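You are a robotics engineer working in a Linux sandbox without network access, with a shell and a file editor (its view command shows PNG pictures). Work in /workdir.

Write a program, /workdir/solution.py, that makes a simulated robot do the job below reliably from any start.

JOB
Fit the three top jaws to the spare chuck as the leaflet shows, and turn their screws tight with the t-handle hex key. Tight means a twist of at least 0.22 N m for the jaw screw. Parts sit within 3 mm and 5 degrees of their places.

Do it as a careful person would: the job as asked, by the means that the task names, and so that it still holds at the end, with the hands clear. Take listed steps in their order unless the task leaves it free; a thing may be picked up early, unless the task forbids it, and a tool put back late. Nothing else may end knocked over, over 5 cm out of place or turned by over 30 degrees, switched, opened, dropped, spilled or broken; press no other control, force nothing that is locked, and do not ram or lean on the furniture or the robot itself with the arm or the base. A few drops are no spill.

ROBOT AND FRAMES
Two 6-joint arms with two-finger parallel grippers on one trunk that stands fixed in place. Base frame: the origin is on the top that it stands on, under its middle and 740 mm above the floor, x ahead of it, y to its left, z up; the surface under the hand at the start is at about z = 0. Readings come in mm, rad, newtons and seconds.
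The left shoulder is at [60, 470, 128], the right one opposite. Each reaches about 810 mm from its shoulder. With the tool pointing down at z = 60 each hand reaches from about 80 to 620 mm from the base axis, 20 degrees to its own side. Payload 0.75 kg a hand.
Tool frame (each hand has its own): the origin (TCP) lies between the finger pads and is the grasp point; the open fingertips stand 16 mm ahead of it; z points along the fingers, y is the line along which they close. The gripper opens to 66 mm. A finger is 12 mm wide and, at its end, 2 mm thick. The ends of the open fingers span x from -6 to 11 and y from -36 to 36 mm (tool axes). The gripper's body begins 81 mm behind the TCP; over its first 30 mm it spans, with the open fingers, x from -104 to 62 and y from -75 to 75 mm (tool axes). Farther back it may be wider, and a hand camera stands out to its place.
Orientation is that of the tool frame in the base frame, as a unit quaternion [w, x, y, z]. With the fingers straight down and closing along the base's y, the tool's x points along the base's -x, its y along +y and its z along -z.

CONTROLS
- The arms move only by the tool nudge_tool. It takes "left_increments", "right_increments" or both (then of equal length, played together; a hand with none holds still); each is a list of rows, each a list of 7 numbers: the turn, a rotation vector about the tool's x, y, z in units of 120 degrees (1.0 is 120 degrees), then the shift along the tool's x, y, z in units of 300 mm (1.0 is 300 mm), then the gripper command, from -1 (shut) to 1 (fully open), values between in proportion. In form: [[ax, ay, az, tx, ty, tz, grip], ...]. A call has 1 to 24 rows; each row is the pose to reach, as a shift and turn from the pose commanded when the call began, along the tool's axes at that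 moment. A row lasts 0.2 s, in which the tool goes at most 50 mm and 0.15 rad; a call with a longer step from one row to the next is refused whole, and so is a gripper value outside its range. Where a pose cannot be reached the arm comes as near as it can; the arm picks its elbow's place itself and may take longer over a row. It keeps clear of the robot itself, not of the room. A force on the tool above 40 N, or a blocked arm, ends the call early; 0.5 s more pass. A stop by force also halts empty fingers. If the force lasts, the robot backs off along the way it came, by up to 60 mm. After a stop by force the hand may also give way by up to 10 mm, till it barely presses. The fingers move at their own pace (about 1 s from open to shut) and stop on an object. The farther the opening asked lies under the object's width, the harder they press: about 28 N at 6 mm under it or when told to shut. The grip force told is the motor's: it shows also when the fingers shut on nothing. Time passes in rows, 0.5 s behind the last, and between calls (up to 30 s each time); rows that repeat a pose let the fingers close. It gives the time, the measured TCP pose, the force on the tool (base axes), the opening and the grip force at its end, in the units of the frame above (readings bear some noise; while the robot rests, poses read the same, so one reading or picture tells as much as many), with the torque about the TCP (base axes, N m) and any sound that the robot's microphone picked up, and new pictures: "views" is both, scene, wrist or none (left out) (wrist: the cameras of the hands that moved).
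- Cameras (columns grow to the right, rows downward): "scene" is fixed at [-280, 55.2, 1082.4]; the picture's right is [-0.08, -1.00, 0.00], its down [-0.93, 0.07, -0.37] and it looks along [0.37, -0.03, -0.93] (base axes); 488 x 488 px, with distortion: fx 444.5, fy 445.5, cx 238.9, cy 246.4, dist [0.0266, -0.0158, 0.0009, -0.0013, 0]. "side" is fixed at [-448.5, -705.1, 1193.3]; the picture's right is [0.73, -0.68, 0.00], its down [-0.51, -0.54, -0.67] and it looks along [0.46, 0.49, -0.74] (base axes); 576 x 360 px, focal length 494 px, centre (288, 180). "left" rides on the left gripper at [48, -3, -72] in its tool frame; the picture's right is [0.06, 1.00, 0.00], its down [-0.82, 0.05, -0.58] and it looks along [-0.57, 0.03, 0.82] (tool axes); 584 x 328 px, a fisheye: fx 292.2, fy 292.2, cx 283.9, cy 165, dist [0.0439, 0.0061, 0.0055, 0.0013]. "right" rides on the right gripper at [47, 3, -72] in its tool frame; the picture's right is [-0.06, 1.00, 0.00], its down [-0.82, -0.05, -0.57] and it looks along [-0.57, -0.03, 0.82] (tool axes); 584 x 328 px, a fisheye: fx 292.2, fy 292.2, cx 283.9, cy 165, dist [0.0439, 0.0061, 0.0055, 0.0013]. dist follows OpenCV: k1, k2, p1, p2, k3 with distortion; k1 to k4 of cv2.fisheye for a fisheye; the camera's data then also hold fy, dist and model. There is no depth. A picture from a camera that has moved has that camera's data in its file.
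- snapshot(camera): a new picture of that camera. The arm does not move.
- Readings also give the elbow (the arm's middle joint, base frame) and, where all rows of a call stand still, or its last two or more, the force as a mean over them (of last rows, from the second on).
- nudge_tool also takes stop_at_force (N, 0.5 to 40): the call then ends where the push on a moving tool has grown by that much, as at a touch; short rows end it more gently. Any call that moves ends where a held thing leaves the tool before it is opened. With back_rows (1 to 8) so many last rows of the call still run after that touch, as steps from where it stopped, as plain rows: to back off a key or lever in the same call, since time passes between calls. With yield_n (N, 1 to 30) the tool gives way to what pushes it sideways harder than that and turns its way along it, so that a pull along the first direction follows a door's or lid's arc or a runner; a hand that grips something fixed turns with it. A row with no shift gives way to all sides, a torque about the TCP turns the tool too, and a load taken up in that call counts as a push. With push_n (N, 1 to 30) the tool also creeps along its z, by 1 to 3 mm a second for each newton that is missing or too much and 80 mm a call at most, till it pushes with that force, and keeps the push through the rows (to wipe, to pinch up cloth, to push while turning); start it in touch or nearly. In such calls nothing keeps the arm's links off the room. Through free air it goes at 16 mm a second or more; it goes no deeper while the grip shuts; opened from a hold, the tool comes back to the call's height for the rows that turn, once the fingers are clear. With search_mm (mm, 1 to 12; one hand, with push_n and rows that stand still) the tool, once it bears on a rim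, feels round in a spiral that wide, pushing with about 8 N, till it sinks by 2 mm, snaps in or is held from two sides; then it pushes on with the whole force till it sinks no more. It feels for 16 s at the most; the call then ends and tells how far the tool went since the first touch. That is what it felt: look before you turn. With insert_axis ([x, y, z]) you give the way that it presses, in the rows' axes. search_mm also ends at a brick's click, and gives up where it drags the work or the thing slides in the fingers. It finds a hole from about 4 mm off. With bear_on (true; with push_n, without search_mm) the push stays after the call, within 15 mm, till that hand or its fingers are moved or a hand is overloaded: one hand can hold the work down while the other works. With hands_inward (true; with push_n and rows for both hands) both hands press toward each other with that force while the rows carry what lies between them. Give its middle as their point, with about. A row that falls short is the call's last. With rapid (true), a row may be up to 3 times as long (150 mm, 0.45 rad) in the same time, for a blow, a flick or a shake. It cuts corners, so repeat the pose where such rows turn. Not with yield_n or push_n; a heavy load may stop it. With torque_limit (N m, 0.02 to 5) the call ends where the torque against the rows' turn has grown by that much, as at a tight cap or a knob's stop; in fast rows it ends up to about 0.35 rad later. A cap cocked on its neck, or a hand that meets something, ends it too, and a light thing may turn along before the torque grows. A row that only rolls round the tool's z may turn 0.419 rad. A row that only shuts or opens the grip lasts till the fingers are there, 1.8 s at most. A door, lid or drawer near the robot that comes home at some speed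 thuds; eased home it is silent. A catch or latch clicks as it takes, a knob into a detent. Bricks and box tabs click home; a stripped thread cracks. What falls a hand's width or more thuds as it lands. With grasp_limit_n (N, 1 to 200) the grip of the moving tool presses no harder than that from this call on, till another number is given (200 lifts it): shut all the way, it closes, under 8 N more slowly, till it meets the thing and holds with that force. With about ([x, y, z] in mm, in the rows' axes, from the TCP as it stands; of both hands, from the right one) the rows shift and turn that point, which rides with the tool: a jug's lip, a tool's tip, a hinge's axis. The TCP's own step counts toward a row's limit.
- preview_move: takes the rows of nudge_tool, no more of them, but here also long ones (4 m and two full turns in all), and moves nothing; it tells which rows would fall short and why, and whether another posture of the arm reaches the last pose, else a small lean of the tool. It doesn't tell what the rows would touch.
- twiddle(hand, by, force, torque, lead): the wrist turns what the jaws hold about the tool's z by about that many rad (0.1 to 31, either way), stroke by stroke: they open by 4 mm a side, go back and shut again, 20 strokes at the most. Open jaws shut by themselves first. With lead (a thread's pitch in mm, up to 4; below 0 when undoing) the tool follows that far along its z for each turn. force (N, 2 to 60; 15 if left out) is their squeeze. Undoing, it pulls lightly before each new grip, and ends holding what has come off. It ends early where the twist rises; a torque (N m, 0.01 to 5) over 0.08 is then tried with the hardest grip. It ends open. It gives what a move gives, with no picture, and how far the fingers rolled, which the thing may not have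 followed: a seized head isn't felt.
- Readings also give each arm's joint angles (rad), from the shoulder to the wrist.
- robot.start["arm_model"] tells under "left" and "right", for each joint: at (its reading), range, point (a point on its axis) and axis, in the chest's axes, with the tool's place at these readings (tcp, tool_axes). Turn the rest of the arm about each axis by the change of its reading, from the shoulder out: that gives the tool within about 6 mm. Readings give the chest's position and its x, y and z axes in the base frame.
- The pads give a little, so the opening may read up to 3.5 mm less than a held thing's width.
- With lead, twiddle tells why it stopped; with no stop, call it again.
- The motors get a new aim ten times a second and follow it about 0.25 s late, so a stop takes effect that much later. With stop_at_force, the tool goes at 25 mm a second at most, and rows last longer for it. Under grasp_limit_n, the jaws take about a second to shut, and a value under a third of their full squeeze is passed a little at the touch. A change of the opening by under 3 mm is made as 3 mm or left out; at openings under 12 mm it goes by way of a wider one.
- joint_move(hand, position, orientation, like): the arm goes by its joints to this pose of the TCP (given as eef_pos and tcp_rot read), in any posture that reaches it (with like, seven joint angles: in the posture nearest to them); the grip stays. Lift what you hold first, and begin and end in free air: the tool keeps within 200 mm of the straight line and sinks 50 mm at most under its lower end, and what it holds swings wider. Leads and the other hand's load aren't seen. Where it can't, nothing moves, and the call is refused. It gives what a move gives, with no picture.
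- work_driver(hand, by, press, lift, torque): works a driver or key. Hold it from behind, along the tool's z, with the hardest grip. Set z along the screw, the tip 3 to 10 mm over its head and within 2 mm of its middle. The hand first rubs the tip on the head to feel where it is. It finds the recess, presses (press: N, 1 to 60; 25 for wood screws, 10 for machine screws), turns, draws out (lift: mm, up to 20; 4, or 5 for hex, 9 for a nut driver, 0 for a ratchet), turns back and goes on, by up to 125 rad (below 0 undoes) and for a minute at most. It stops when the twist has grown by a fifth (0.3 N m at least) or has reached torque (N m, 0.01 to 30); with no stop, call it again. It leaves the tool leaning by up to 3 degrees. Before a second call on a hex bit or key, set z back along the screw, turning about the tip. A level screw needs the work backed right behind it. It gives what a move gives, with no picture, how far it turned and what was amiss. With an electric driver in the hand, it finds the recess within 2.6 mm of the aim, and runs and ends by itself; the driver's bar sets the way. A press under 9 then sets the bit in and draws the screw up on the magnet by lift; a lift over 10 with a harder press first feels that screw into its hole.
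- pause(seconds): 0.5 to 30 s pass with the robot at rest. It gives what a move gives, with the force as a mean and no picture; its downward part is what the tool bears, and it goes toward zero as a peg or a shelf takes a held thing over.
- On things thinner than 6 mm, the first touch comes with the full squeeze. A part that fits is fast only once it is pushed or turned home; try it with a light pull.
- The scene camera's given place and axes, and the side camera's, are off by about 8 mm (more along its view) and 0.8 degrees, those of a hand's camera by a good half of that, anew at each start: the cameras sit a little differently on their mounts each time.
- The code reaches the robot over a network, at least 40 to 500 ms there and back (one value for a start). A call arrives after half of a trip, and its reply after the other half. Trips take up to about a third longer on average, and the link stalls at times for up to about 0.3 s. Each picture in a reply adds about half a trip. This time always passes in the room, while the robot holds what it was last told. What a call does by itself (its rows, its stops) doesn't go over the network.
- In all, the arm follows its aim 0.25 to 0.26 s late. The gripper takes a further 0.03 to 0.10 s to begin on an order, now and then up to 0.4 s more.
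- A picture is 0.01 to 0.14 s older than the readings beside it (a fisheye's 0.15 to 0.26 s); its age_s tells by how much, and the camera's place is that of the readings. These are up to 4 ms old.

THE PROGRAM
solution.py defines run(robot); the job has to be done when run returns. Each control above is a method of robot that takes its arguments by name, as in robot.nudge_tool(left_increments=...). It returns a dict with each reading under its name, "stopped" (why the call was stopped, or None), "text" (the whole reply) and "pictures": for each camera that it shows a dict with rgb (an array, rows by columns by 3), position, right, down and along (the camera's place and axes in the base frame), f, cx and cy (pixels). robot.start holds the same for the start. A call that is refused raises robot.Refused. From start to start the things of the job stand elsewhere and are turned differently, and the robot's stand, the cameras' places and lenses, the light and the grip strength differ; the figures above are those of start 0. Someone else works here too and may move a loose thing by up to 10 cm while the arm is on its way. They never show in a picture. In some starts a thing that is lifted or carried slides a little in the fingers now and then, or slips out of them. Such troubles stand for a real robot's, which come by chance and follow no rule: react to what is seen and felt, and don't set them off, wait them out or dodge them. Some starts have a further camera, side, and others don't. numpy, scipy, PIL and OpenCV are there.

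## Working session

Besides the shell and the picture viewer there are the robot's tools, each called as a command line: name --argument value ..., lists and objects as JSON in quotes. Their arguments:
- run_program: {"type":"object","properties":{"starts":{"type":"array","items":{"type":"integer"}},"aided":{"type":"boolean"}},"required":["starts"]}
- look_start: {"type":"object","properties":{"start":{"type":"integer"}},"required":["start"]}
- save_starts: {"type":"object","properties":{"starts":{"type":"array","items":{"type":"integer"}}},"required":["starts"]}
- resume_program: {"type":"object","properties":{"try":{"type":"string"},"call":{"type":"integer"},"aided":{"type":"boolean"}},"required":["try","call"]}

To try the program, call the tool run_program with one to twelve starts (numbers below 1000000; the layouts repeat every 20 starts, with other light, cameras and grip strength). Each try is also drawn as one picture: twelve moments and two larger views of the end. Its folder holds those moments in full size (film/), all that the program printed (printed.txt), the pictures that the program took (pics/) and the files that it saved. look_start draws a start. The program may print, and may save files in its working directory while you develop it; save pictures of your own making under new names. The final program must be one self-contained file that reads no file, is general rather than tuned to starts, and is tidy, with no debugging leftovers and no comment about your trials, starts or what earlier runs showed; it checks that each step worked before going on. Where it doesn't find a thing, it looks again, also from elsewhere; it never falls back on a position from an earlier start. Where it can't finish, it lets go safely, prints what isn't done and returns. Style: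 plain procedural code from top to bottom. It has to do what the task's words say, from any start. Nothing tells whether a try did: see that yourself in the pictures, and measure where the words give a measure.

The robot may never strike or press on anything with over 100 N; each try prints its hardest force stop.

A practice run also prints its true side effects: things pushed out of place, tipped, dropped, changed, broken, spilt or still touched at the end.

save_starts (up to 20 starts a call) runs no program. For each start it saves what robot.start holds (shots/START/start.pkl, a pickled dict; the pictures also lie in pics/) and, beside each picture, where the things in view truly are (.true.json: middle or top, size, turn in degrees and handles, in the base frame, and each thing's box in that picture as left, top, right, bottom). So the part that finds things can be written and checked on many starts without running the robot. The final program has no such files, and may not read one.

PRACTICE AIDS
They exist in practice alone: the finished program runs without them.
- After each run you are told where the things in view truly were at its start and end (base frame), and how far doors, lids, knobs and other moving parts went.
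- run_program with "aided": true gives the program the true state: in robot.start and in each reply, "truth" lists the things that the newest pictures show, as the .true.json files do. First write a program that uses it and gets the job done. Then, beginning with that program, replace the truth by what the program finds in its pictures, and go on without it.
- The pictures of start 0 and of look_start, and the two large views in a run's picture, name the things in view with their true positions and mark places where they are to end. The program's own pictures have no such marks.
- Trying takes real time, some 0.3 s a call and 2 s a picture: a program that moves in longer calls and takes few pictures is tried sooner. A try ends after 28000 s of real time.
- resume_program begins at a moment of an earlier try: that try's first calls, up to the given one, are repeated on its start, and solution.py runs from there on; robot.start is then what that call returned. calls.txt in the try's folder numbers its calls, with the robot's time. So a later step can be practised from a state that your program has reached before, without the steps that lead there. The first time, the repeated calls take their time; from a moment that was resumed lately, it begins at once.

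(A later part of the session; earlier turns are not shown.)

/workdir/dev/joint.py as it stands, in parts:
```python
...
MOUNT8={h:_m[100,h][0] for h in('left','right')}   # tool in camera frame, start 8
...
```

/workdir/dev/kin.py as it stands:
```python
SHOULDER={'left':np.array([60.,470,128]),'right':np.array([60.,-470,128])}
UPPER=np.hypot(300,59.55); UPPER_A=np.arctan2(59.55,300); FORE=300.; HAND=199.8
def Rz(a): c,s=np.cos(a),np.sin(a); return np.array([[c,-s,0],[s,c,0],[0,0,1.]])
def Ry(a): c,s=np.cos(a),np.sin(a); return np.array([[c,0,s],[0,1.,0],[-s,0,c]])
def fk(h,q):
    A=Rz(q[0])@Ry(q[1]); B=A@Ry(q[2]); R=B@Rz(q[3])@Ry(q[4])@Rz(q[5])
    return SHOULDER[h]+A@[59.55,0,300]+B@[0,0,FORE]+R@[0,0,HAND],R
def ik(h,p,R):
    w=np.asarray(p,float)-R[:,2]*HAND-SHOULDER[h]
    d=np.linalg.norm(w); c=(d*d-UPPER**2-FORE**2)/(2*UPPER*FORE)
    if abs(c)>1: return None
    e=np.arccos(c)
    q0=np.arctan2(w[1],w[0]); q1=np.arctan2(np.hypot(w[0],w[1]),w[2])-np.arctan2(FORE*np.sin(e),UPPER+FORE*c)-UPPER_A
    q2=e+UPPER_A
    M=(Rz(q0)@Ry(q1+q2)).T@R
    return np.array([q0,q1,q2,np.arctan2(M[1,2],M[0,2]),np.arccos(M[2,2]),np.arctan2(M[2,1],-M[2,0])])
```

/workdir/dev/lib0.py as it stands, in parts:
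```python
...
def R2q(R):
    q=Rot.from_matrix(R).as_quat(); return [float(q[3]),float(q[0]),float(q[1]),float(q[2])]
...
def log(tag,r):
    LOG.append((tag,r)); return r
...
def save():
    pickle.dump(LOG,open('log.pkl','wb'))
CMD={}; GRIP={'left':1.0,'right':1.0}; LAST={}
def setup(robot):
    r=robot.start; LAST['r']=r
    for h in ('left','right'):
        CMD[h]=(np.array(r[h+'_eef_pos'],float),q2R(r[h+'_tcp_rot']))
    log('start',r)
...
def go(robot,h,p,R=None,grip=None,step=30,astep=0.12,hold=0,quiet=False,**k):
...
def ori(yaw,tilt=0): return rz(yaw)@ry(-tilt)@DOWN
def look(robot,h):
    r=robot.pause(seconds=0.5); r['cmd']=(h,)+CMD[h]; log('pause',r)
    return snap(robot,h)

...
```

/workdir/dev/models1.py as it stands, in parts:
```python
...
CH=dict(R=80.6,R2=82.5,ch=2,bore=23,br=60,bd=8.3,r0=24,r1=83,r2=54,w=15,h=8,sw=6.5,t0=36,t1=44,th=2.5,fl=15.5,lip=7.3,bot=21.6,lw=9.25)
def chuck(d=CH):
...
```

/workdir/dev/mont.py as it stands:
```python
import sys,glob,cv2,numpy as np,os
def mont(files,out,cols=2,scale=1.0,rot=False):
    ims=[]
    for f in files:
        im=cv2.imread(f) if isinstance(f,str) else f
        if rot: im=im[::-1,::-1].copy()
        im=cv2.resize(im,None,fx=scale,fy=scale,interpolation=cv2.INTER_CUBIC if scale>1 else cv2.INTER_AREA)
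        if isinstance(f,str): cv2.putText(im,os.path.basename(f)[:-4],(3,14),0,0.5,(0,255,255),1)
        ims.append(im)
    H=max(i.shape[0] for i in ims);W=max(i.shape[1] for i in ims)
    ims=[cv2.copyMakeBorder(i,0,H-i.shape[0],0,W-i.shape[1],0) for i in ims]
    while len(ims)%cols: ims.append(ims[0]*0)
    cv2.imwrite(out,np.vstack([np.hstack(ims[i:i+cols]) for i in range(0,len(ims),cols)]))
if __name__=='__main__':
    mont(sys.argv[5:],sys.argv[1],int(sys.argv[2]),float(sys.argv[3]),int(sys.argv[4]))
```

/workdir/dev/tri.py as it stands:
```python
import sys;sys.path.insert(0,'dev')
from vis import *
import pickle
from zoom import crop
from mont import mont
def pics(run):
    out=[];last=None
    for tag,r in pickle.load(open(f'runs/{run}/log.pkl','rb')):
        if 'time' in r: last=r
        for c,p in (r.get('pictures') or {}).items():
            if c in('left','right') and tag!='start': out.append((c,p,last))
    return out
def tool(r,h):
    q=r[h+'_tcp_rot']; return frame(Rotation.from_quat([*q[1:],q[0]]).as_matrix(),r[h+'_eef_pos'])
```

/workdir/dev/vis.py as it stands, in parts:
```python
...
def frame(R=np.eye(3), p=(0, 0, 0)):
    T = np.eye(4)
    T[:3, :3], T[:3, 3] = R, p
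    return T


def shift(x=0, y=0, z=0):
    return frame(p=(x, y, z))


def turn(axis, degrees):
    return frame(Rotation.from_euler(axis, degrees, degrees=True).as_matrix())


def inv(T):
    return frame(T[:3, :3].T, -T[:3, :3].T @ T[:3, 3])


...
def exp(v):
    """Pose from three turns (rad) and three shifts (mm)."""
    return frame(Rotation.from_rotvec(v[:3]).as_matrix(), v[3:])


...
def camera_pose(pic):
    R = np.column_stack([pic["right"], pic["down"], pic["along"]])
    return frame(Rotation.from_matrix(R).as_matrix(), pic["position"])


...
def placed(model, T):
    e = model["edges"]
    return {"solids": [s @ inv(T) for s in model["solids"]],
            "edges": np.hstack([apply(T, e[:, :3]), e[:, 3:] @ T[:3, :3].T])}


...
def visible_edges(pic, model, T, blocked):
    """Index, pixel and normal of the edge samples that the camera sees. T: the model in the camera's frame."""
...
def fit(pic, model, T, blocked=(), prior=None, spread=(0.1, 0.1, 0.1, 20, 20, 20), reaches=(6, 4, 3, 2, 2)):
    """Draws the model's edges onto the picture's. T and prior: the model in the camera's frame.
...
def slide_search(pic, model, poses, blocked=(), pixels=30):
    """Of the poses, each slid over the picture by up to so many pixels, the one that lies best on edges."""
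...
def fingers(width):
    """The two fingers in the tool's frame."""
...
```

View /workdir/v/a.png

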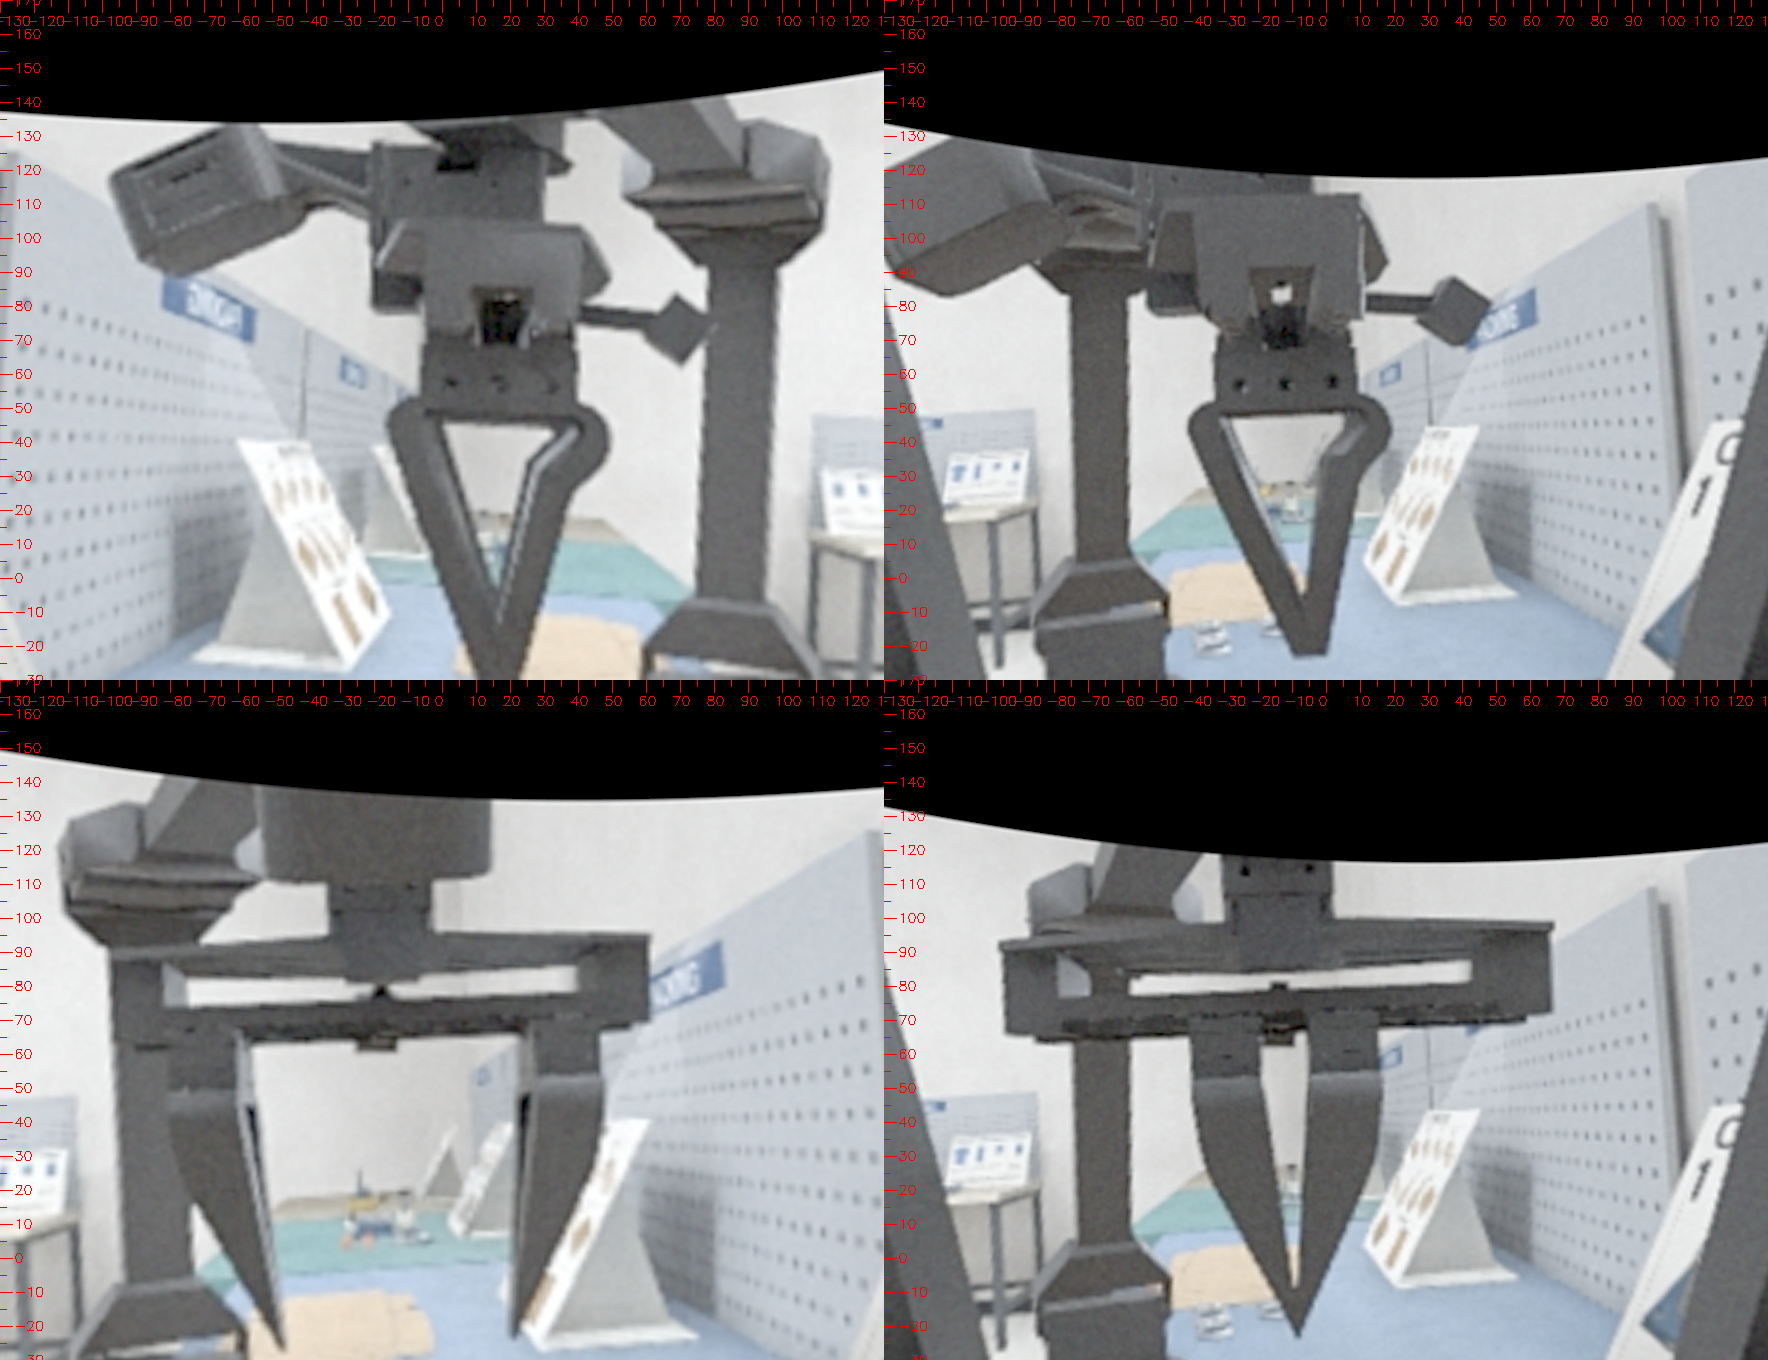

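```bash
cd /workdir && cat > dev/e5.py <<'EOF'
def run(robot):
    setup(robot)
    L,Rr='left','right'
    for h in (L,Rr):
        p,R=CMD[h]; go(robot,h,p+[0,0,max(0,300-p[2])],quiet=True)
    def J(h,p,R):
        try: r=robot.joint_move(hand=h,position=[float(x) for x in p],orientation=R2q(R))
        except robot.Refused as e: print('refused',h,p,e); return False
        CMD[h]=(np.array(p,float),R); r['cmd']=(h,)+CMD[h]; log('jm',r); return True
    J(Rr,[200,-250,240],ori(0,-30)); J(L,[190,230,240],ori(0,-30))
    for h in (L,Rr):
        look(robot,h); go(robot,h,*CMD[h],grip=-.3,hold=4,quiet=True); look(robot,h); go(robot,h,*CMD[h],grip=1,hold=4,quiet=True)
    def hyst(h,p,R):
        if not J(h,p,R): return
        q=ik(h,p,R); d=np.radians([2,-4,-3,3,3,3])
        for k,s in enumerate((1,0,1,0)):
            r=go(robot,h,*fk(h,q+s*d),hold=1,quiet=True,step=15); r['hy']=(s*2-1)*np.sign(d)
        look(robot,h)
    for p,y,t in [([190,230,200],-90,-30),([120,300,200],-90,-30),([220,330,200],-90,-30),([40,230,120],-180,20),([260,400,120],0,0),([200,200,120],0,20),([165,0,220],-90,-20),([110,0,170],-180,10),([200,60,170],60,10),([195,-50,170],-60,10),([165,20,200],-20,-10),([165,30,200],-140,-10)]:
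        hyst(L,p,ori(y,t))
    J(L,[200,300,240],ori(0,0))
    for p,y,t in [([100,-250,200],90,-20),([50,-240,120],0,0),([180,-250,180],90,0),([165,0,220],90,-20),([110,0,170],180,10),([195,50,170],60,10),([195,-50,170],-60,10),([165,-20,200],20,-10),([165,-30,200],140,-10)]:
        hyst(Rr,p,ori(y,t))
    save()
EOF
cat dev/lib0.py dev/kin.py dev/e5.py > solution.py
```

```text
(no output)
```

run_program --starts '[0,5,14,2]'

```text
start 0: the program ran to its end; ended at 210 s after 152 calls; force stops 0; side effects: none; picture: runs/007_start0/film.png
truly, at the start (base frame, mm): t-nut middle [34.0, 176.0, 9.0], turned -36.0 degrees; top jaw middle [206.0, 184.0, 20.0], turned -16.0 degrees; t-nut middle [174.0, 255.0, 9.0], turned -34.0 degrees; top jaw middle [112.0, 175.0, 20.0], turned 20.0 degrees; t-nut middle [177.0, 342.0, 9.0], turned -16.0 degrees; top jaw middle [243.0, 339.0, 20.0], turned -35.0 degrees; jaw screw middle [50.0, -195.0, 21.0], turned -90.0 degrees; jaw screw middle [50.0, -240.0, 21.0], turned -90.0 degrees; jaw screw middle [50.0, -285.0, 21.0], turned -90.0 degrees; t-handle hex key middle [180.0, -250.0, 57.0], turned -90.0 degrees; leaflet middle [463.0, -22.0, 133.0], turned -101.0 degrees
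truly, at the end (base frame, mm): t-nut middle [34.0, 176.0, 9.0], turned -36.0 degrees; top jaw middle [206.0, 184.0, 20.0], turned -16.0 degrees; t-nut middle [174.0, 255.0, 9.0], turned -34.0 degrees; top jaw middle [112.0, 175.0, 20.0], turned 20.0 degrees; t-nut middle [177.0, 342.0, 9.0], turned -16.0 degrees; top jaw middle [243.0, 339.0, 20.0], turned -35.0 degrees; jaw screw middle [50.0, -195.0, 21.0], turned -90.0 degrees; jaw screw middle [50.0, -240.0, 21.0], turned -90.0 degrees; jaw screw middle [50.0, -285.0, 21.0], turned -90.0 degrees; t-handle hex key middle [180.0, -250.0, 57.0], turned -90.0 degrees; leaflet middle [463.0, -22.0, 133.0], turned -101.0 degrees
refused left [165, 0, 220] it found no way there; nothing moved
refused right [165, 0, 220] it found no way there; nothing moved

start 5: the program ran to its end; ended at 262 s after 152 calls; force stops 0; side effects: none; picture: runs/007_start5/film.png
truly, at the start (base frame, mm): t-nut middle [85.0, 201.0, 9.0], turned 8.0 degrees; top jaw middle [178.0, 188.0, 20.0], turned 0.0 degrees; t-nut middle [61.0, 160.0, 9.0], turned -19.0 degrees; top jaw middle [159.0, 254.0, 20.0], turned -6.0 degrees; t-nut middle [-2.0, 218.0, 9.0], turned -21.0 degrees; top jaw middle [135.0, 339.0, 20.0], turned -22.0 degrees; jaw screw middle [50.0, -195.0, 21.0], turned -90.0 degrees; jaw screw middle [50.0, -240.0, 21.0], turned -90.0 degrees; jaw screw middle [50.0, -285.0, 21.0], turned -90.0 degrees; leaflet middle [380.0, 65.0, 133.0], turned -81.0 degrees; t-handle hex key middle [180.0, -250.0, 57.0], turned -90.0 degrees
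truly, at the end (base frame, mm): t-nut middle [85.0, 201.0, 9.0], turned 8.0 degrees; top jaw middle [178.0, 188.0, 20.0], turned 0.0 degrees; t-nut middle [61.0, 160.0, 9.0], turned -19.0 degrees; top jaw middle [159.0, 254.0, 20.0], turned -6.0 degrees; t-nut middle [-2.0, 218.0, 9.0], turned -21.0 degrees; top jaw middle [135.0, 339.0, 20.0], turned -22.0 degrees; jaw screw middle [50.0, -195.0, 21.0], turned -90.0 degrees; jaw screw middle [50.0, -240.0, 21.0], turned -90.0 degrees; jaw screw middle [50.0, -285.0, 21.0], turned -90.0 degrees; t-handle hex key middle [180.0, -250.0, 57.0], turned -90.0 degrees; leaflet middle [380.0, 65.0, 133.0], turned -81.0 degrees
refused left [165, 0, 220] it found no way there; nothing moved
refused right [165, 0, 220] it found no way there; nothing moved

start 14: the program ran to its end; ended at 246 s after 152 calls; force stops 0; side effects: none; picture: runs/007_start14/film.png
truly, at the start (base frame, mm): t-nut middle [0.0, 116.0, 9.0], turned 17.0 degrees; top jaw middle [296.0, 223.0, 20.0], turned -19.0 degrees; t-nut middle [-4.0, 181.0, 9.0], turned -18.0 degrees; top jaw middle [271.0, 322.0, 20.0], turned -27.0 degrees; t-nut middle [10.0, 258.0, 9.0], turned 8.0 degrees; top jaw middle [130.0, 335.0, 20.0], turned 8.0 degrees; jaw screw middle [50.0, -145.0, 21.0], turned -90.0 degrees; jaw screw middle [50.0, -190.0, 21.0], turned -90.0 degrees; jaw screw middle [50.0, -235.0, 21.0], turned -90.0 degrees; t-handle hex key middle [180.0, -200.0, 57.0], turned -90.0 degrees; leaflet middle [387.0, -59.0, 133.0], turned -106.0 degrees
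truly, at the end (base frame, mm): t-nut middle [0.0, 116.0, 9.0], turned 17.0 degrees; top jaw middle [296.0, 223.0, 20.0], turned -19.0 degrees; t-nut middle [-4.0, 181.0, 9.0], turned -18.0 degrees; top jaw middle [271.0, 322.0, 20.0], turned -27.0 degrees; t-nut middle [10.0, 258.0, 9.0], turned 8.0 degrees; top jaw middle [130.0, 335.0, 20.0], turned 8.0 degrees; jaw screw middle [50.0, -145.0, 21.0], turned -90.0 degrees; jaw screw middle [50.0, -190.0, 21.0], turned -90.0 degrees; jaw screw middle [50.0, -235.0, 21.0], turned -90.0 degrees; t-handle hex key middle [180.0, -200.0, 57.0], turned -90.0 degrees; leaflet middle [387.0, -59.0, 133.0], turned -106.0 degrees
refused left [165, 0, 220] it found no way there; nothing moved
refused right [165, 0, 220] it found no way there; nothing moved

start 2: the program ran to its end; ended at 252 s after 152 calls; force stops 0; side effects: none; picture: runs/007_start2/film.png
truly, at the start (base frame, mm): t-nut middle [-1.0, 161.0, 9.0], turned -19.0 degrees; top jaw middle [284.0, 209.0, 20.0], turned 35.0 degrees; t-nut middle [60.0, 316.0, 9.0], turned 5.0 degrees; top jaw middle [217.0, 333.0, 20.0], turned 31.0 degrees; t-nut middle [56.0, 275.0, 9.0], turned 28.0 degrees; top jaw middle [207.0, 467.0, 20.0], turned 1.0 degrees; jaw screw middle [50.0, -95.0, 21.0], turned -90.0 degrees; jaw screw middle [50.0, -140.0, 21.0], turned -90.0 degrees; jaw screw middle [50.0, -185.0, 21.0], turned -90.0 degrees; t-handle hex key middle [180.0, -150.0, 57.0], turned -90.0 degrees
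truly, at the end (base frame, mm): t-nut middle [-1.0, 161.0, 9.0], turned -19.0 degrees; top jaw middle [284.0, 209.0, 20.0], turned 35.0 degrees; t-nut middle [60.0, 316.0, 9.0], turned 5.0 degrees; top jaw middle [217.0, 333.0, 20.0], turned 31.0 degrees; t-nut middle [56.0, 275.0, 9.0], turned 28.0 degrees; top jaw middle [207.0, 467.0, 20.0], turned 1.0 degrees; jaw screw middle [50.0, -95.0, 21.0], turned -90.0 degrees; jaw screw middle [50.0, -140.0, 21.0], turned -90.0 degrees; jaw screw middle [50.0, -185.0, 21.0], turned -90.0 degrees; t-handle hex key middle [180.0, -150.0, 57.0], turned -90.0 degrees; leaflet middle [465.0, 13.0, 133.0], turned -100.0 degrees
refused left [165, 0, 220] it found no way there; nothing moved
refused right [165, 0, 220] it found no way there; nothing moved
```

```bash
cd /workdir && cat > dev/t.py <<'EOF'
from joint import *
from models1 import *
exec(open('dev/kin.py').read())
np.set_printoptions(linewidth=200,suppress=True)
D={}
for n in (0,5,14,2):
    L=pickle.load(open(f'runs/007_start{n}/log.pkl','rb'))
    rows=[]
    for tag,r in L:
        if 'hy' in r:
            h=r['cmd'][0]; qc=ik(h,*r['cmd'][1:]); ja=np.array(r[h+'_joint angles'])[[0,1,3,4,5,6]]*([-1,1,1,-1,1,-1] if h=='left' else 1)
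            rows.append((h,qc,np.degrees((qc-ja+np.pi)%(2*np.pi)-np.pi),r['hy'],r['cmd'][1]))
    D[n]=rows
    for k in range(0,len(rows),4):
        a=np.array([x[2] for x in rows[k:k+4]]); s=rows[k][3]
        hi=np.where(s>0,a[[0,2]].mean(0),a[[1,3]].mean(0)); lo=np.where(s<0,a[[0,2]].mean(0),a[[1,3]].mean(0))
        if n==0 or k%16==0: print(n,rows[k][0][0],np.round(np.degrees(rows[k][1][1:3])),'mid',np.round((hi+lo)/2,2),'half',np.round((hi-lo)/2,2))
pickle.dump(D,open('v/hy.pkl','wb'))
EOF
python3 dev/t.py
```

```text
0 l [-2. 95.] mid [-0.17 -0.99 -0.32  0.14  0.08 -0.1 ] half [0.08 0.93 0.53 0.1  0.23 0.23]
0 l [-18. 113.] mid [-0.08 -0.59 -0.35  0.02 -0.02 -0.12] half [ 0.04  0.8   0.47  0.18  0.17 -0.  ]
0 l [-16. 111.] mid [ 0.05 -0.63 -0.36  0.25 -0.06  0.08] half [0.14 0.83 0.38 0.07 0.12 0.07]
0 l [-20. 128.] mid [ 0.05 -0.53 -0.48 -0.25  0.08  0.08] half [0.17 0.84 0.45 0.1  0.11 0.25]
0 l [-28. 132.] mid [-0.01 -0.59 -0.23  0.07 -0.27  0.01] half [ 0.08  0.62  0.53  0.12  0.17 -0.06]
0 l [-14. 122.] mid [-0.08 -0.55 -0.59  0.21  0.06 -0.08] half [ 0.26  0.97  0.45 -0.02  0.08  0.23]
0 l [20. 65.] mid [-0.05 -1.36 -0.44 -0.12  0.03 -0.01] half [0.13 1.26 0.3  0.21 0.01 0.1 ]
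0 l [16. 72.] mid [-0.06 -1.15 -0.5   0.09  0.16 -0.05] half [0.17 1.03 0.6  0.07 0.3  0.25]
0 l [27. 54.] mid [ 0.   -1.57 -0.28 -0.02 -0.12 -0.09] half [0.15 1.34 0.27 0.17 0.02 0.21]
0 l [21. 57.] mid [-0.02 -1.41 -0.33  0.04  0.03 -0.02] half [0.17 1.34 0.28 0.17 0.04 0.2 ]
0 l [18. 62.] mid [-0.03 -1.38 -0.37 -0.03 -0.04 -0.05] half [ 0.1   1.11  0.58  0.15  0.37 -0.02]
0 r [-16. 108.] mid [ 0.12 -0.68 -0.33  0.   -0.03  0.14] half [0.21 0.71 0.53 0.17 0.23 0.35]
0 r [-24. 129.] mid [ 0.04 -0.6  -0.38 -0.05  0.12  0.08] half [-0.06  0.58  0.5   0.3   0.27 -0.1 ]
0 r [-24. 116.] mid [ 0.11 -0.58 -0.37 -0.05 -0.08  0.21] half [ 0.03  0.58  0.45  0.24  0.21 -0.  ]
0 r [20. 65.] mid [-0.07 -1.22 -0.29  0.11 -0.05 -0.12] half [0.1  1.03 0.37 0.18 0.11 0.18]
0 r [27. 54.] mid [-0.01 -1.32 -0.7  -0.06  0.11 -0.05] half [0.04 1.15 0.37 0.24 0.14 0.17]
0 r [18. 69.] mid [-0.05 -1.23 -0.52 -0.1   0.07  0.09] half [0.05 0.98 0.5  0.23 0.15 0.05]
0 r [21. 57.] mid [ 0.01 -1.25 -0.49  0.02  0.01  0.11] half [0.17 1.13 0.27 0.18 0.04 0.07]
0 r [18. 62.] mid [ 0.06 -1.32 -0.34 -0.05 -0.01  0.14] half [0.13 1.05 0.35 0.2  0.2  0.25]
5 l [-2. 95.] mid [ 0.01 -0.95 -0.12  0.13 -0.11 -0.07] half [0.07 0.94 0.3  0.11 0.15 0.05]
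5 l [-28. 132.] mid [-0.03 -0.33 -0.32 -0.03 -0.32  0.  ] half [0.15 0.62 0.41 0.17 0.21 0.04]
5 l [27. 54.] mid [ 0.1  -1.67 -0.17 -0.12 -0.09  0.07] half [0.26 1.15 0.35 0.07 0.08 0.45]
5 r [-24. 129.] mid [ 0.17 -0.54 -0.47 -0.09  0.05  0.34] half [0.07 0.75 0.53 0.14 0.2  0.21]
5 r [18. 69.] mid [ 0.07 -1.24 -0.29 -0.12 -0.07  0.11] half [0.1  1.14 0.41 0.14 0.15 0.12]
14 l [-2. 95.] mid [ 0.08 -0.83 -0.49  0.14  0.18  0.12] half [0.26 0.88 0.27 0.15 0.15 0.12]
14 l [-28. 132.] mid [-0.07 -0.29 -0.32 -0.05 -0.26 -0.17] half [0.11 0.67 0.47 0.15 0.27 0.18]
14 l [27. 54.] mid [ 0.05 -1.19 -0.67 -0.    0.01 -0.01] half [ 0.11  1.31 -0.06  0.1  -0.1   0.15]
14 r [-24. 129.] mid [ 0.05 -0.59 -0.45 -0.06  0.13  0.15] half [0.18 0.68 0.45 0.17 0.2  0.11]
14 r [18. 69.] mid [ 0.06 -1.29 -0.26 -0.1  -0.01  0.06] half [0.28 1.01 0.27 0.23 0.04 0.25]
2 l [-2. 95.] mid [ 0.04 -0.92 -0.39  0.08  0.09 -0.03] half [0.15 0.77 0.48 0.15 0.27 0.35]
2 l [-28. 132.] mid [-0.1  -0.47 -0.33  0.04 -0.13 -0.09] half [0.2  0.62 0.48 0.12 0.2  0.24]
2 l [27. 54.] mid [-0.01 -1.62 -0.11  0.05 -0.28 -0.05] half [ 0.17  1.2   0.15  0.07 -0.02  0.37]
2 r [-24. 129.] mid [ 0.08 -0.49 -0.35 -0.09 -0.05  0.18] half [-0.02  0.78  0.3   0.2   0.07 -0.  ]
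2 r [18. 69.] mid [ 0.05 -1.26 -0.3  -0.08  0.12  0.11] half [0.1  1.07 0.37 0.18 0.23 0.1 ]
```

```bash
cd /workdir && cat >> dev/joint.py <<'EOF'
def calib(shots):
    """shots: (c,pic,reading) list with different widths; tool in camera frame"""
    c,p,r=shots[0]; T0=inv(camera_pose(p))@tool(r,c); m=fingers(r[c+'_width']); m['solids']=[]
    T,s=slide_search(p,m,[T0@shift(z=z) for z in(-9,-6,-3,0,3,6,9)],pixels=28)
    for c,p,r in list(shots)*2:
        m=fingers(r[c+'_width']); m['solids']=[]
        T,sh,H=fit(p,m,T,prior=T0,spread=(.006,.006,.006,5,5,5))
    return T,sh
EOF
cat > dev/t.py <<'EOF'
from joint import *
from models1 import *
np.set_printoptions(linewidth=200,suppress=True)
CH.update(R=80.55,R2=82.25,ch=2.3,bd=8.6,r0=24.1,r1=82.9,r2=53.8,h=7.8,t0=36.3,t1=43.8,th=2.7,fl=15.4,bot=21.8,lw=9.2)
m=chuck(CH)
for n,y0 in ((0,0),(5,0),(14,50),(2,100)):
    P=pics(f'007_start{n}')
    M={}
    for h in('left','right'):
        M[h],sh=calib([x for x in P[:4] if x[0]==h]); 
    print('start',n)
    for c,p,r in P[4:]:
        W=tool(r,c)
        if abs(W[1,3])>70: continue
        bl=placed(fingers(r[c+'_width']),M[c])['solids']; C=W@inv(M[c])
        T0=inv(C)@shift(165,y0,80)@turn('z',60)
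        T,s=slide_search(p,m,[T0@turn('z',a)@shift(z=z) for a in (-4,0,4) for z in (-12,-6,0,6,12)],bl,pixels=50)
        T,sh,H=fit(p,m,T,bl); W=C@T@turn('z',-60)
        print(' ',c[0],round(s,2),round(sh,2),np.round(np.degrees(log(W)[:3]),1),np.round(W[:3,3],1))
EOF
python3 dev/t.py; python3 dev/mont.py v/b.png 4 0.8 0 $(for n in 0 5 14 2; do ls runs/007_start$n/pics/*left.png | sed -n '2p;4,6p'; done) $(for n in 0 5 14 2; do ls runs/007_start$n/pics/*right.png | sed -n '2p;4p'; done)
```

```text
start 0
  l 0.57 0.89 [1.8 1.  0.4] [163.7   9.9  75.1]
  l 0.66 0.94 [1.6 0.9 0.7] [161.3   8.4  74.5]
  l 0.52 0.95 [1.6 0.7 0.6] [161.3   9.7  74.6]
  l 0.65 0.87 [1.8 1.  0.2] [159.7  10.5  76.2]
  l 0.58 0.82 [1.6 1.  0.6] [163.1  10.9  75.4]
  r 0.65 0.92 [-0.6  1.3 -2.9] [158.8  -4.2  78.3]
  r 0.57 0.95 [-0.6  1.7 -3.1] [152.9  -1.6  79.3]
  r 0.53 0.95 [-0.   1.7 -3.4] [158.3   2.5  78.8]
  r 0.53 0.85 [-0.7  1.4 -2.8] [155.   -3.   80.2]
  r 0.65 0.82 [ 0.1  0.9 -3. ] [159.5  -2.1  78.9]
start 5
  l 0.54 0.92 [ 0.  -3.5 -1.9] [168.6  -5.7  77.4]
  l 0.63 0.82 [-0.  -3.1 -2.3] [162.8  -4.1  75.8]
  l 0.69 0.94 [ 0.7 -3.5 -2. ] [166.1  -0.9  75.2]
  l 0.52 0.9 [ 0.4 -2.8 -1.7] [164.9  -2.9  75. ]
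  l 0.53 0.83 [ 0.4 -3.2 -2.1] [168.4  -3.   78. ]
  r 0.53 0.84 [-2.5  0.9  1.1] [170.7 -12.9  78.5]
  r 0.46 0.96 [-3.1  0.8  0.5] [167.6 -17.   80. ]
  r 0.56 0.96 [-2.7  1.5  0.2] [165.1 -13.4  78.5]
  r 0.49 0.88 [-2.9  1.3  1.1] [164.3 -16.3  80.2]
  r 0.59 0.83 [-3.   0.8  0.2] [169.2 -17.6  78.7]
start 14
  l 0.67 0.9 [ 1.1 -0.6 -0.7] [165.3  52.5  78.4]
  l 0.68 0.87 [ 0.8  0.2 -0.1] [161.2  51.3  77.9]
  l 0.29 0.93 [-0.4  0.5 -0.6] [164.3  55.3  71.3]
  l 0.65 0.87 [ 0.8  0.3 -0.5] [160.1  54.1  79. ]
  l 0.66 0.88 [ 1.  -0.3 -0.3] [164.1  55.3  78.8]
  r 0.54 0.79 [ 4.7  1.9 -1.2] [151.2  63.4  87.2]
  r 0.57 0.83 [ 4.1  1.8 -0.4] [148.8  61.4  87.4]
  r 0.18 0.14 [ 0.6  0.4 -3. ] [187.9  48.9 109.4]
  r 0.44 0.84 [ 4.4  1.6 -0.9] [148.6  64.8  89.2]
  r 0.59 0.8 [4.3 1.9 0.2] [148.6  64.1  86.8]
start 2
  l 0.59 0.91 [ 0.5  1.1 -1.4] [167.2 103.1  76.7]
  l 0.48 0.87 [ 0.8  0.9 -1.2] [158.9 103.1  78.4]
  l 0.0 0.0 [-0.  0. -4.] [165. 100.  68.]
  l 0.48 0.87 [ 0.5  0.9 -1.4] [158.9 106.6  79.1]
  l 0.62 0.81 [ 0.7  1.2 -1.1] [165.  108.6  79. ]
  r 0.52 0.92 [ 0.2 -3.   0.6] [163.9 106.   79.1]
  r 0.51 0.9 [-0.2 -2.9  0.4] [160.6 103.3  77.4]
  r 0.0 0.0 [ 0. -0. -4.] [165. 100.  68.]
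  r 0.55 0.89 [-0.1 -2.8  0.3] [162.5 103.5  76.6]
  r 0.53 0.87 [ 0.3 -3.3  0.3] [165.5 105.5  80.7]
```

View /workdir/v/b.png

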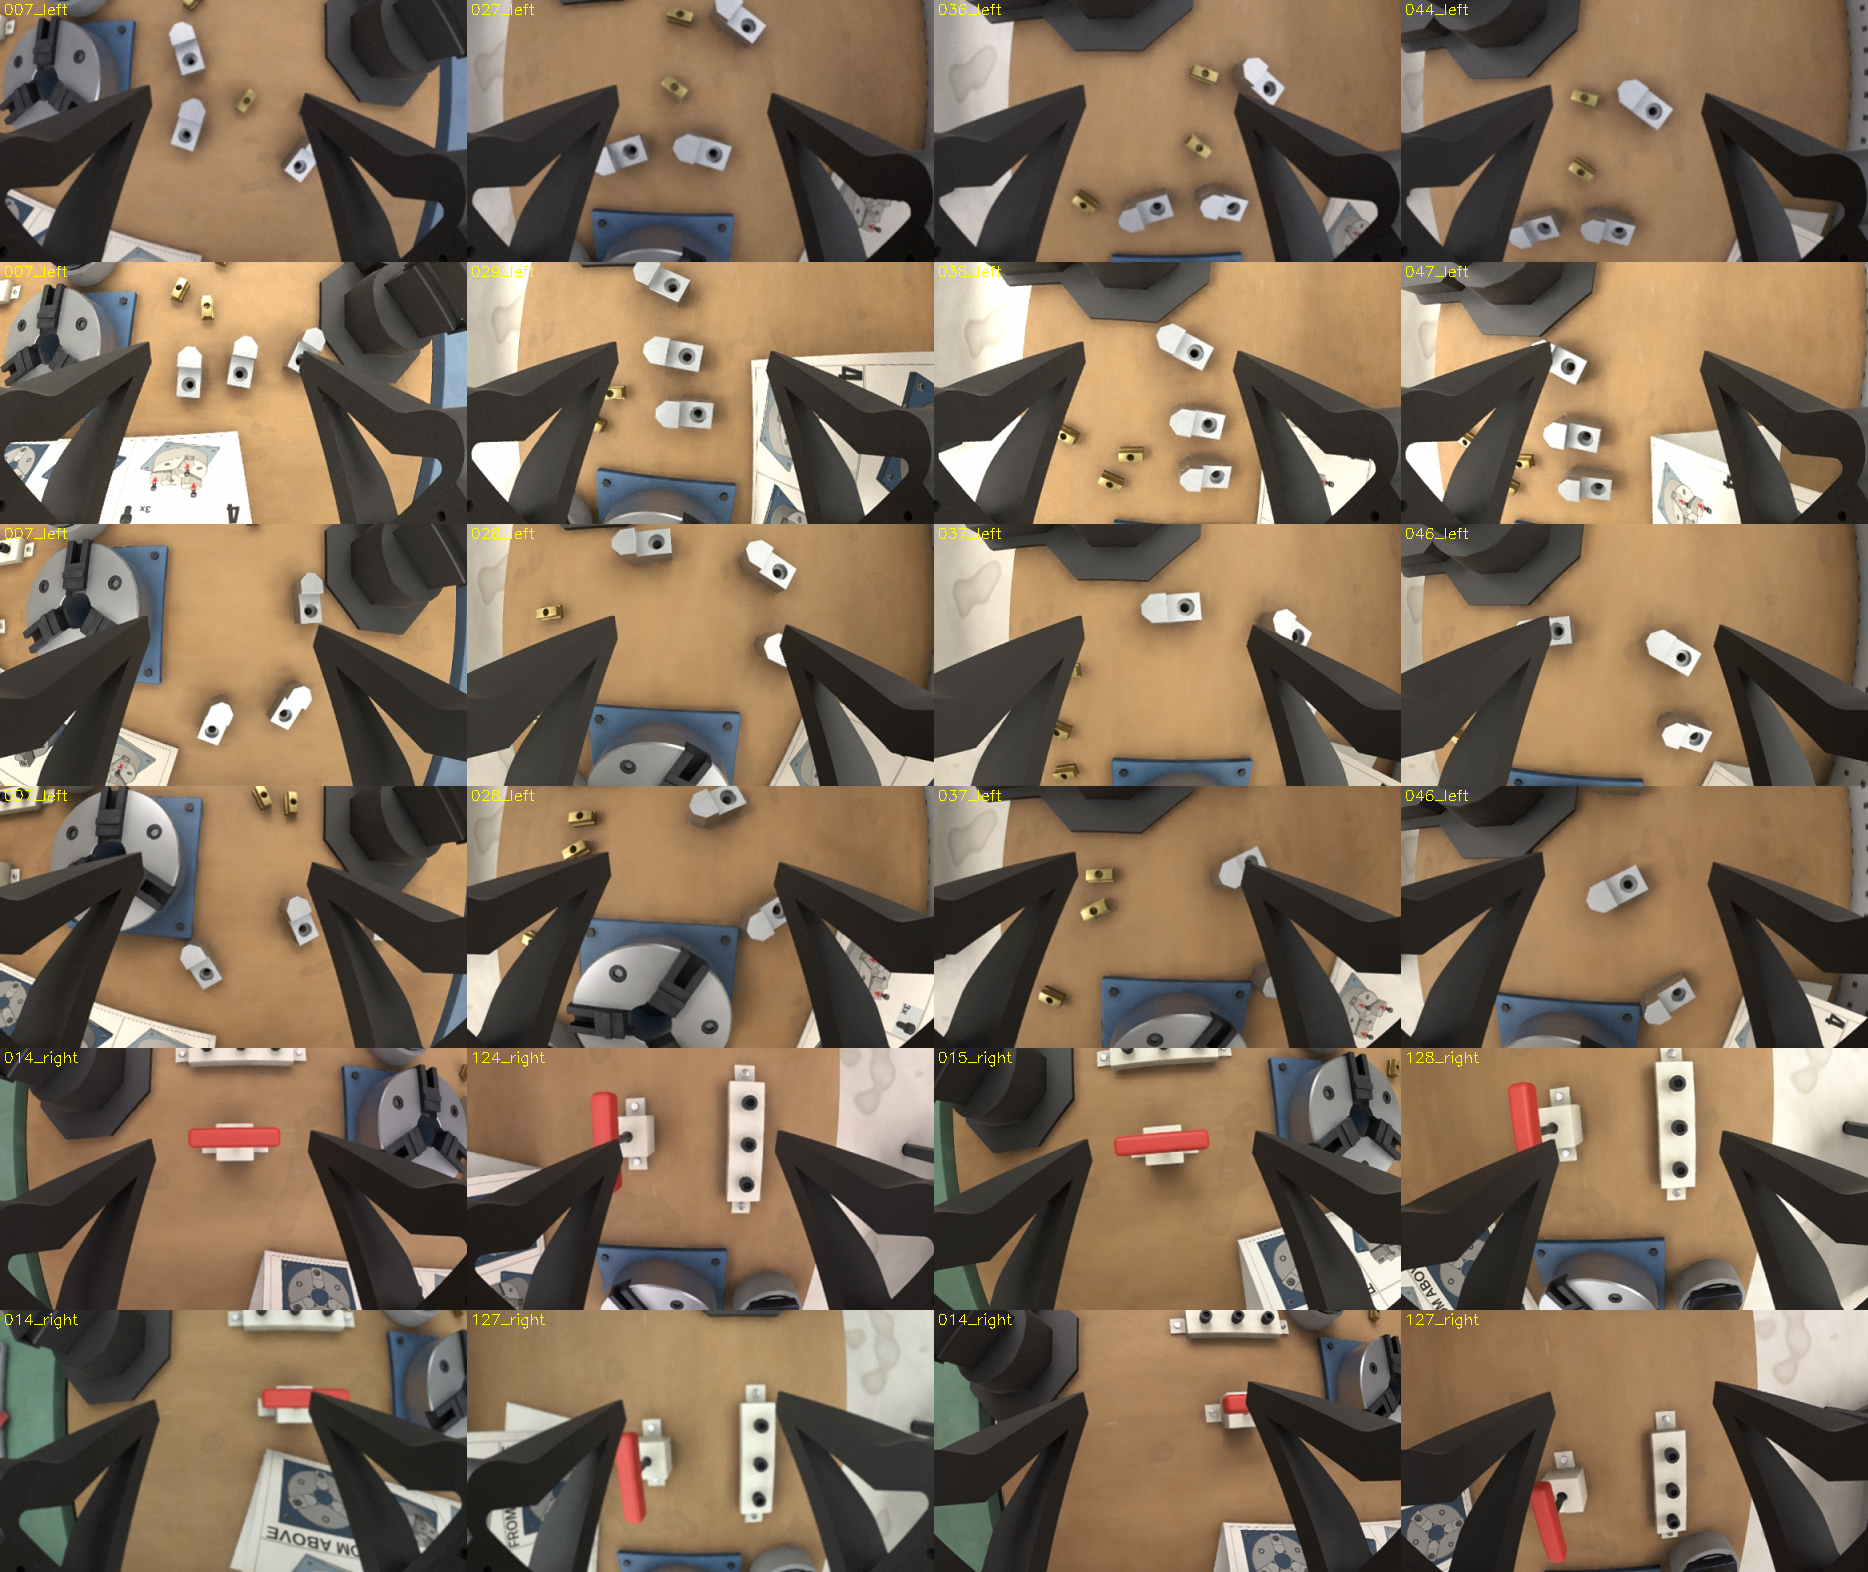

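```bash
cd /workdir && cat > dev/f5.py <<'EOF'
from joint import *
from models1 import *
np.set_printoptions(linewidth=200,suppress=True)
CH.update(R=80.55,R2=82.25,ch=2.3,bd=8.6,r0=24.1,r1=82.9,r2=53.8,h=7.8,t0=36.3,t1=43.8,th=2.7,fl=15.4,bot=21.8,lw=9.2)
m=chuck(CH); OBS={}
for n,y0 in ((0,0),(5,0),(14,50),(2,100),(8,0)):
    if n==8: P=pics('004_start8')[:11]+pics('005_start8')[:48:4]+[x for x in pics('006_start8') if 0]; M=MOUNT8
    else:
        P=pics(f'007_start{n}'); M={h:calib([x for x in P[:4] if x[0]==h])[0] for h in('left','right')}
    for c,p,r in P:
        W=tool(r,c)
        bl=placed(fingers(r[c+'_width']),M[c])['solids']; C=W@inv(M[c])
        T0=inv(C)@shift(163,y0,78)@turn('z',60)
        T,s=slide_search(p,m,[T0@turn('z',a)@shift(z=z) for a in (-4,0,4) for z in (-12,-6,0,6,12)],bl,pixels=50)
        T,sh,H=fit(p,m,T,bl); k=len(visible_edges(p,m,T,bl)[0])
        if sh>.7 and k>200: OBS.setdefault(n,[]).append((c,W,inv(M[c])@T,H,k))
    print(n,len(OBS[n]))
pickle.dump(OBS,open('v/obs.pkl','wb'))
EOF
python3 dev/f5.py
cat > dev/t.py <<'EOF'
from joint import *
exec(open('dev/kin.py').read())
from scipy.optimize import least_squares
np.set_printoptions(linewidth=200,suppress=True)
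OBS=pickle.load(open('v/obs.pkl','rb'))
def load(q):
    r1=305.85*np.sin(q[1]+UPPER_A); r2=300*np.sin(q[1]+q[2]); r3=200*fk('left',np.r_[0,q[1:]])[1][0,2]
    return np.array([0,(r1+.7*r2+.2*r3)/300,(r2+.3*r3)/300,0,r3/200,0])
def run(n,flex,tl,verbose=False):
    O=[(c,ik(c,W[:3,3],W[:3,:3]),T,H) for c,W,T,H,k in OBS[n]]
    def res(x,raw=False):
        K=shift(*x[:3])@turn('z',x[3]); out=[]
        for c,q,T,H in O:
            a=x[4:] if c=='left' else x[4+15:]
            p,R=fk(c,q+np.radians(a[:6]+flex*np.r_[0,a[6],a[7],0,a[8],0]*load(q)))
            e=log(inv(frame(R,p)@exp(np.r_[np.radians(a[12:15])*(tl>1),a[9:12]*(tl>0)])@T)@K)
            C=np.linalg.inv(H)*1.0+np.diag([.003]*3+[.5]*3)**2
            out+=list(np.r_[np.degrees(e[:3]),e[3:]] if raw else np.linalg.solve(np.linalg.cholesky(C),e))
        if raw: return np.reshape(out,(-1,6))
        return np.r_[out,x[4:]/np.tile([2]*6+[1]*3+[3]*3+[.5]*3,2),(x[2]-78)/5]
    s=least_squares(res,np.r_[163,{14:50,2:100}.get(n,0),78,60,np.zeros(30)])
    print(n,flex,tl,'cost',round(s.cost,1),'rms',np.round(res(s.x,1).std(0),2),'chuck',np.round(s.x[:4],1))
    if verbose: print('   ',np.round(s.x[4:19],1),'\n   ',np.round(s.x[19:],1))
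for n in OBS:
    run(n,0,0);run(n,1,0);run(n,0,1,1);run(n,1,2,1)
EOF
python3 dev/t.py
```

```text
0 12
5 13
14 15
2 16
8 23
0 0 0 cost 45.7 rms [0.1  0.2  0.18 0.8  0.93 0.45] chuck [162.4  -0.1  76.5  59.8]
0 1 0 cost 44.6 rms [0.11 0.2  0.16 0.8  0.92 0.38] chuck [162.2   0.   77.1  59.9]
0 0 1 cost 8.1 rms [0.12 0.14 0.13 0.22 0.2  0.34] chuck [163.6  -0.7  77.4  59.7]
    [-0.4  0.1 -0.5  0.6 -1.5  0.4 -0.  -0.  -0.  -1.4  0.1  0.2  0.  -0.   0. ] 
    [ 0.1 -0.1  0.3 -1.4 -0.7 -2.7 -0.  -0.  -0.  -2.2  0.4  1.2  0.   0.   0. ]
0 1 2 cost 4.2 rms [0.09 0.08 0.12 0.18 0.14 0.23] chuck [163.5  -1.4  77.8  59.7]
    [-0.4  0.6 -0.6  0.6 -1.4  0.4 -0.3 -0.2 -0.2 -1.7  0.   0.5  0.1  0.2  0. ] 
    [ 0.  -0.1  0.4 -1.4 -0.7 -2.5 -0.1 -0.1 -0.1 -1.8  0.3  0.7 -0.1 -0.2 -0.2]
5 0 0 cost 104.9 rms [0.19 0.12 0.26 1.36 1.42 0.82] chuck [163.6   2.2  78.1  61.1]
5 1 0 cost 100.9 rms [0.19 0.11 0.26 1.23 1.41 0.54] chuck [162.9   2.2  78.2  61.1]
5 0 1 cost 19.0 rms [0.16 0.16 0.17 0.72 0.29 0.84] chuck [163.5   1.5  83.   60.9]
    [ 1.8 -1.1  0.7 -3.2  0.8 -1.2 -0.  -0.  -0.  -2.5  0.4 -0.9  0.  -0.  -0. ] 
    [ 1.1 -0.2 -0.1 -0.4 -2.8  1.  -0.   0.  -0.  -2.   0.3 -1.9  0.   0.   0. ]
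5 1 2 cost 10.3 rms [0.13 0.09 0.16 0.36 0.2  0.31] chuck [162.7   1.   81.9  60.9]
    [ 1.6 -1.4  0.5 -3.1  0.7 -1.3  0.4  0.1 -0.2 -2.2  0.7 -0.4  0.1 -0.2 -0.1] 
    [ 1.3 -0.5  0.4 -0.5 -3.   1.   0.2 -0.2 -0.3 -1.7  0.2 -2.3 -0.2 -0.2  0.1]
14 0 0 cost 110.8 rms [0.48 0.38 0.52 1.95 1.69 1.28] chuck [156.5  48.1  78.3  59.5]
14 1 0 cost 104.4 rms [0.52 0.37 0.52 1.8  1.67 1.19] chuck [157.1  46.4  79.   59.3]
14 0 1 cost 25.7 rms [0.45 0.36 0.47 1.44 1.6  1.32] chuck [158.7  48.5  79.1  59.4]
    [-0.5 -0.1 -0.3 -0.2 -0.5 -0.3 -0.   0.   0.  -2.3  0.2  0.8 -0.  -0.   0. ] 
    [-0.1  1.6 -1.7 -2.5  4.  -0.1  0.  -0.   0.  -1.6  1.1 -0.4  0.   0.   0. ]
14 1 2 cost 18.2 rms [0.49 0.29 0.49 1.36 1.62 1.27] chuck [158.8  47.6  77.8  59.4]
    [-0.5  0.4 -0.6 -0.3 -0.4 -0.2 -0.2  0.1 -0.1 -1.8  0.1  1.6 -0.  -0.3 -0. ] 
    [ 0.   1.4 -1.8 -2.7  4.  -0.1  0.1  0.4  0.3 -1.5  0.7  0.9 -0.2 -0.2 -0. ]
2 0 0 cost 239.9 rms [0.19 0.24 0.17 2.09 1.81 1.66] chuck [159.5  99.2  76.   59.5]
2 1 0 cost 202.2 rms [0.18 0.33 0.19 1.82 1.87 1.57] chuck [159.5  95.4  76.4  59.1]
2 0 1 cost 15.2 rms [0.18 0.24 0.14 0.56 0.57 0.8 ] chuck [160.  100.6  77.7  59.5]
    [-0.8 -0.   0.2  0.7 -1.  -1.5 -0.  -0.  -0.  -3.8 -0.4 -1.3 -0.   0.  -0. ] 
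    [-1.5 -0.4  0.7  3.   0.5 -0.5 -0.  -0.   0.  -1.9  0.3  0.6  0.   0.   0. ]
2 1 2 cost 9.8 rms [0.16 0.2  0.14 0.5  0.55 0.63] chuck [159.7  99.8  77.9  59.4]
    [-0.9 -0.   0.2  0.7 -1.  -1.5  0.1 -0.1 -0.1 -4.1 -0.4 -1.8  0.   0.2 -0.1] 
    [-1.4 -1.   0.6  3.   0.3 -0.4  0.2  0.5 -0.1 -1.9  0.1  0.8 -0.1 -0.1 -0. ]
8 0 0 cost 60.5 rms [0.14 0.09 0.07 0.2  0.73 0.72] chuck [158.    0.7  81.5  59.5]
8 1 0 cost 24.0 rms [0.08 0.11 0.08 0.31 0.46 0.24] chuck [157.3   2.1  83.   59.8]
8 0 1 cost 10.9 rms [0.05 0.09 0.08 0.16 0.2  0.18] chuck [156.3  -0.1  82.8  59.9]
    [ 0.  -0.7  0.2 -1.   0.3  1.  -0.  -0.   0.  -2.8 -0.7  0.6  0.   0.   0. ] 
    [0. 0. 0. 0. 0. 0. 0. 0. 0. 0. 0. 0. 0. 0. 0.]
8 1 2 cost 6.7 rms [0.04 0.08 0.06 0.14 0.15 0.14] chuck [157.5  -0.3  79.8  59.8]
    [ 0.  -0.4 -0.  -0.8  0.1  1.1  0.1  0.1  0.1 -2.1 -0.2  1.2  0.1 -0.2  0.1] 
    [0. 0. 0. 0. 0. 0. 0. 0. 0. 0. 0. 0. 0. 0. 0.]
```

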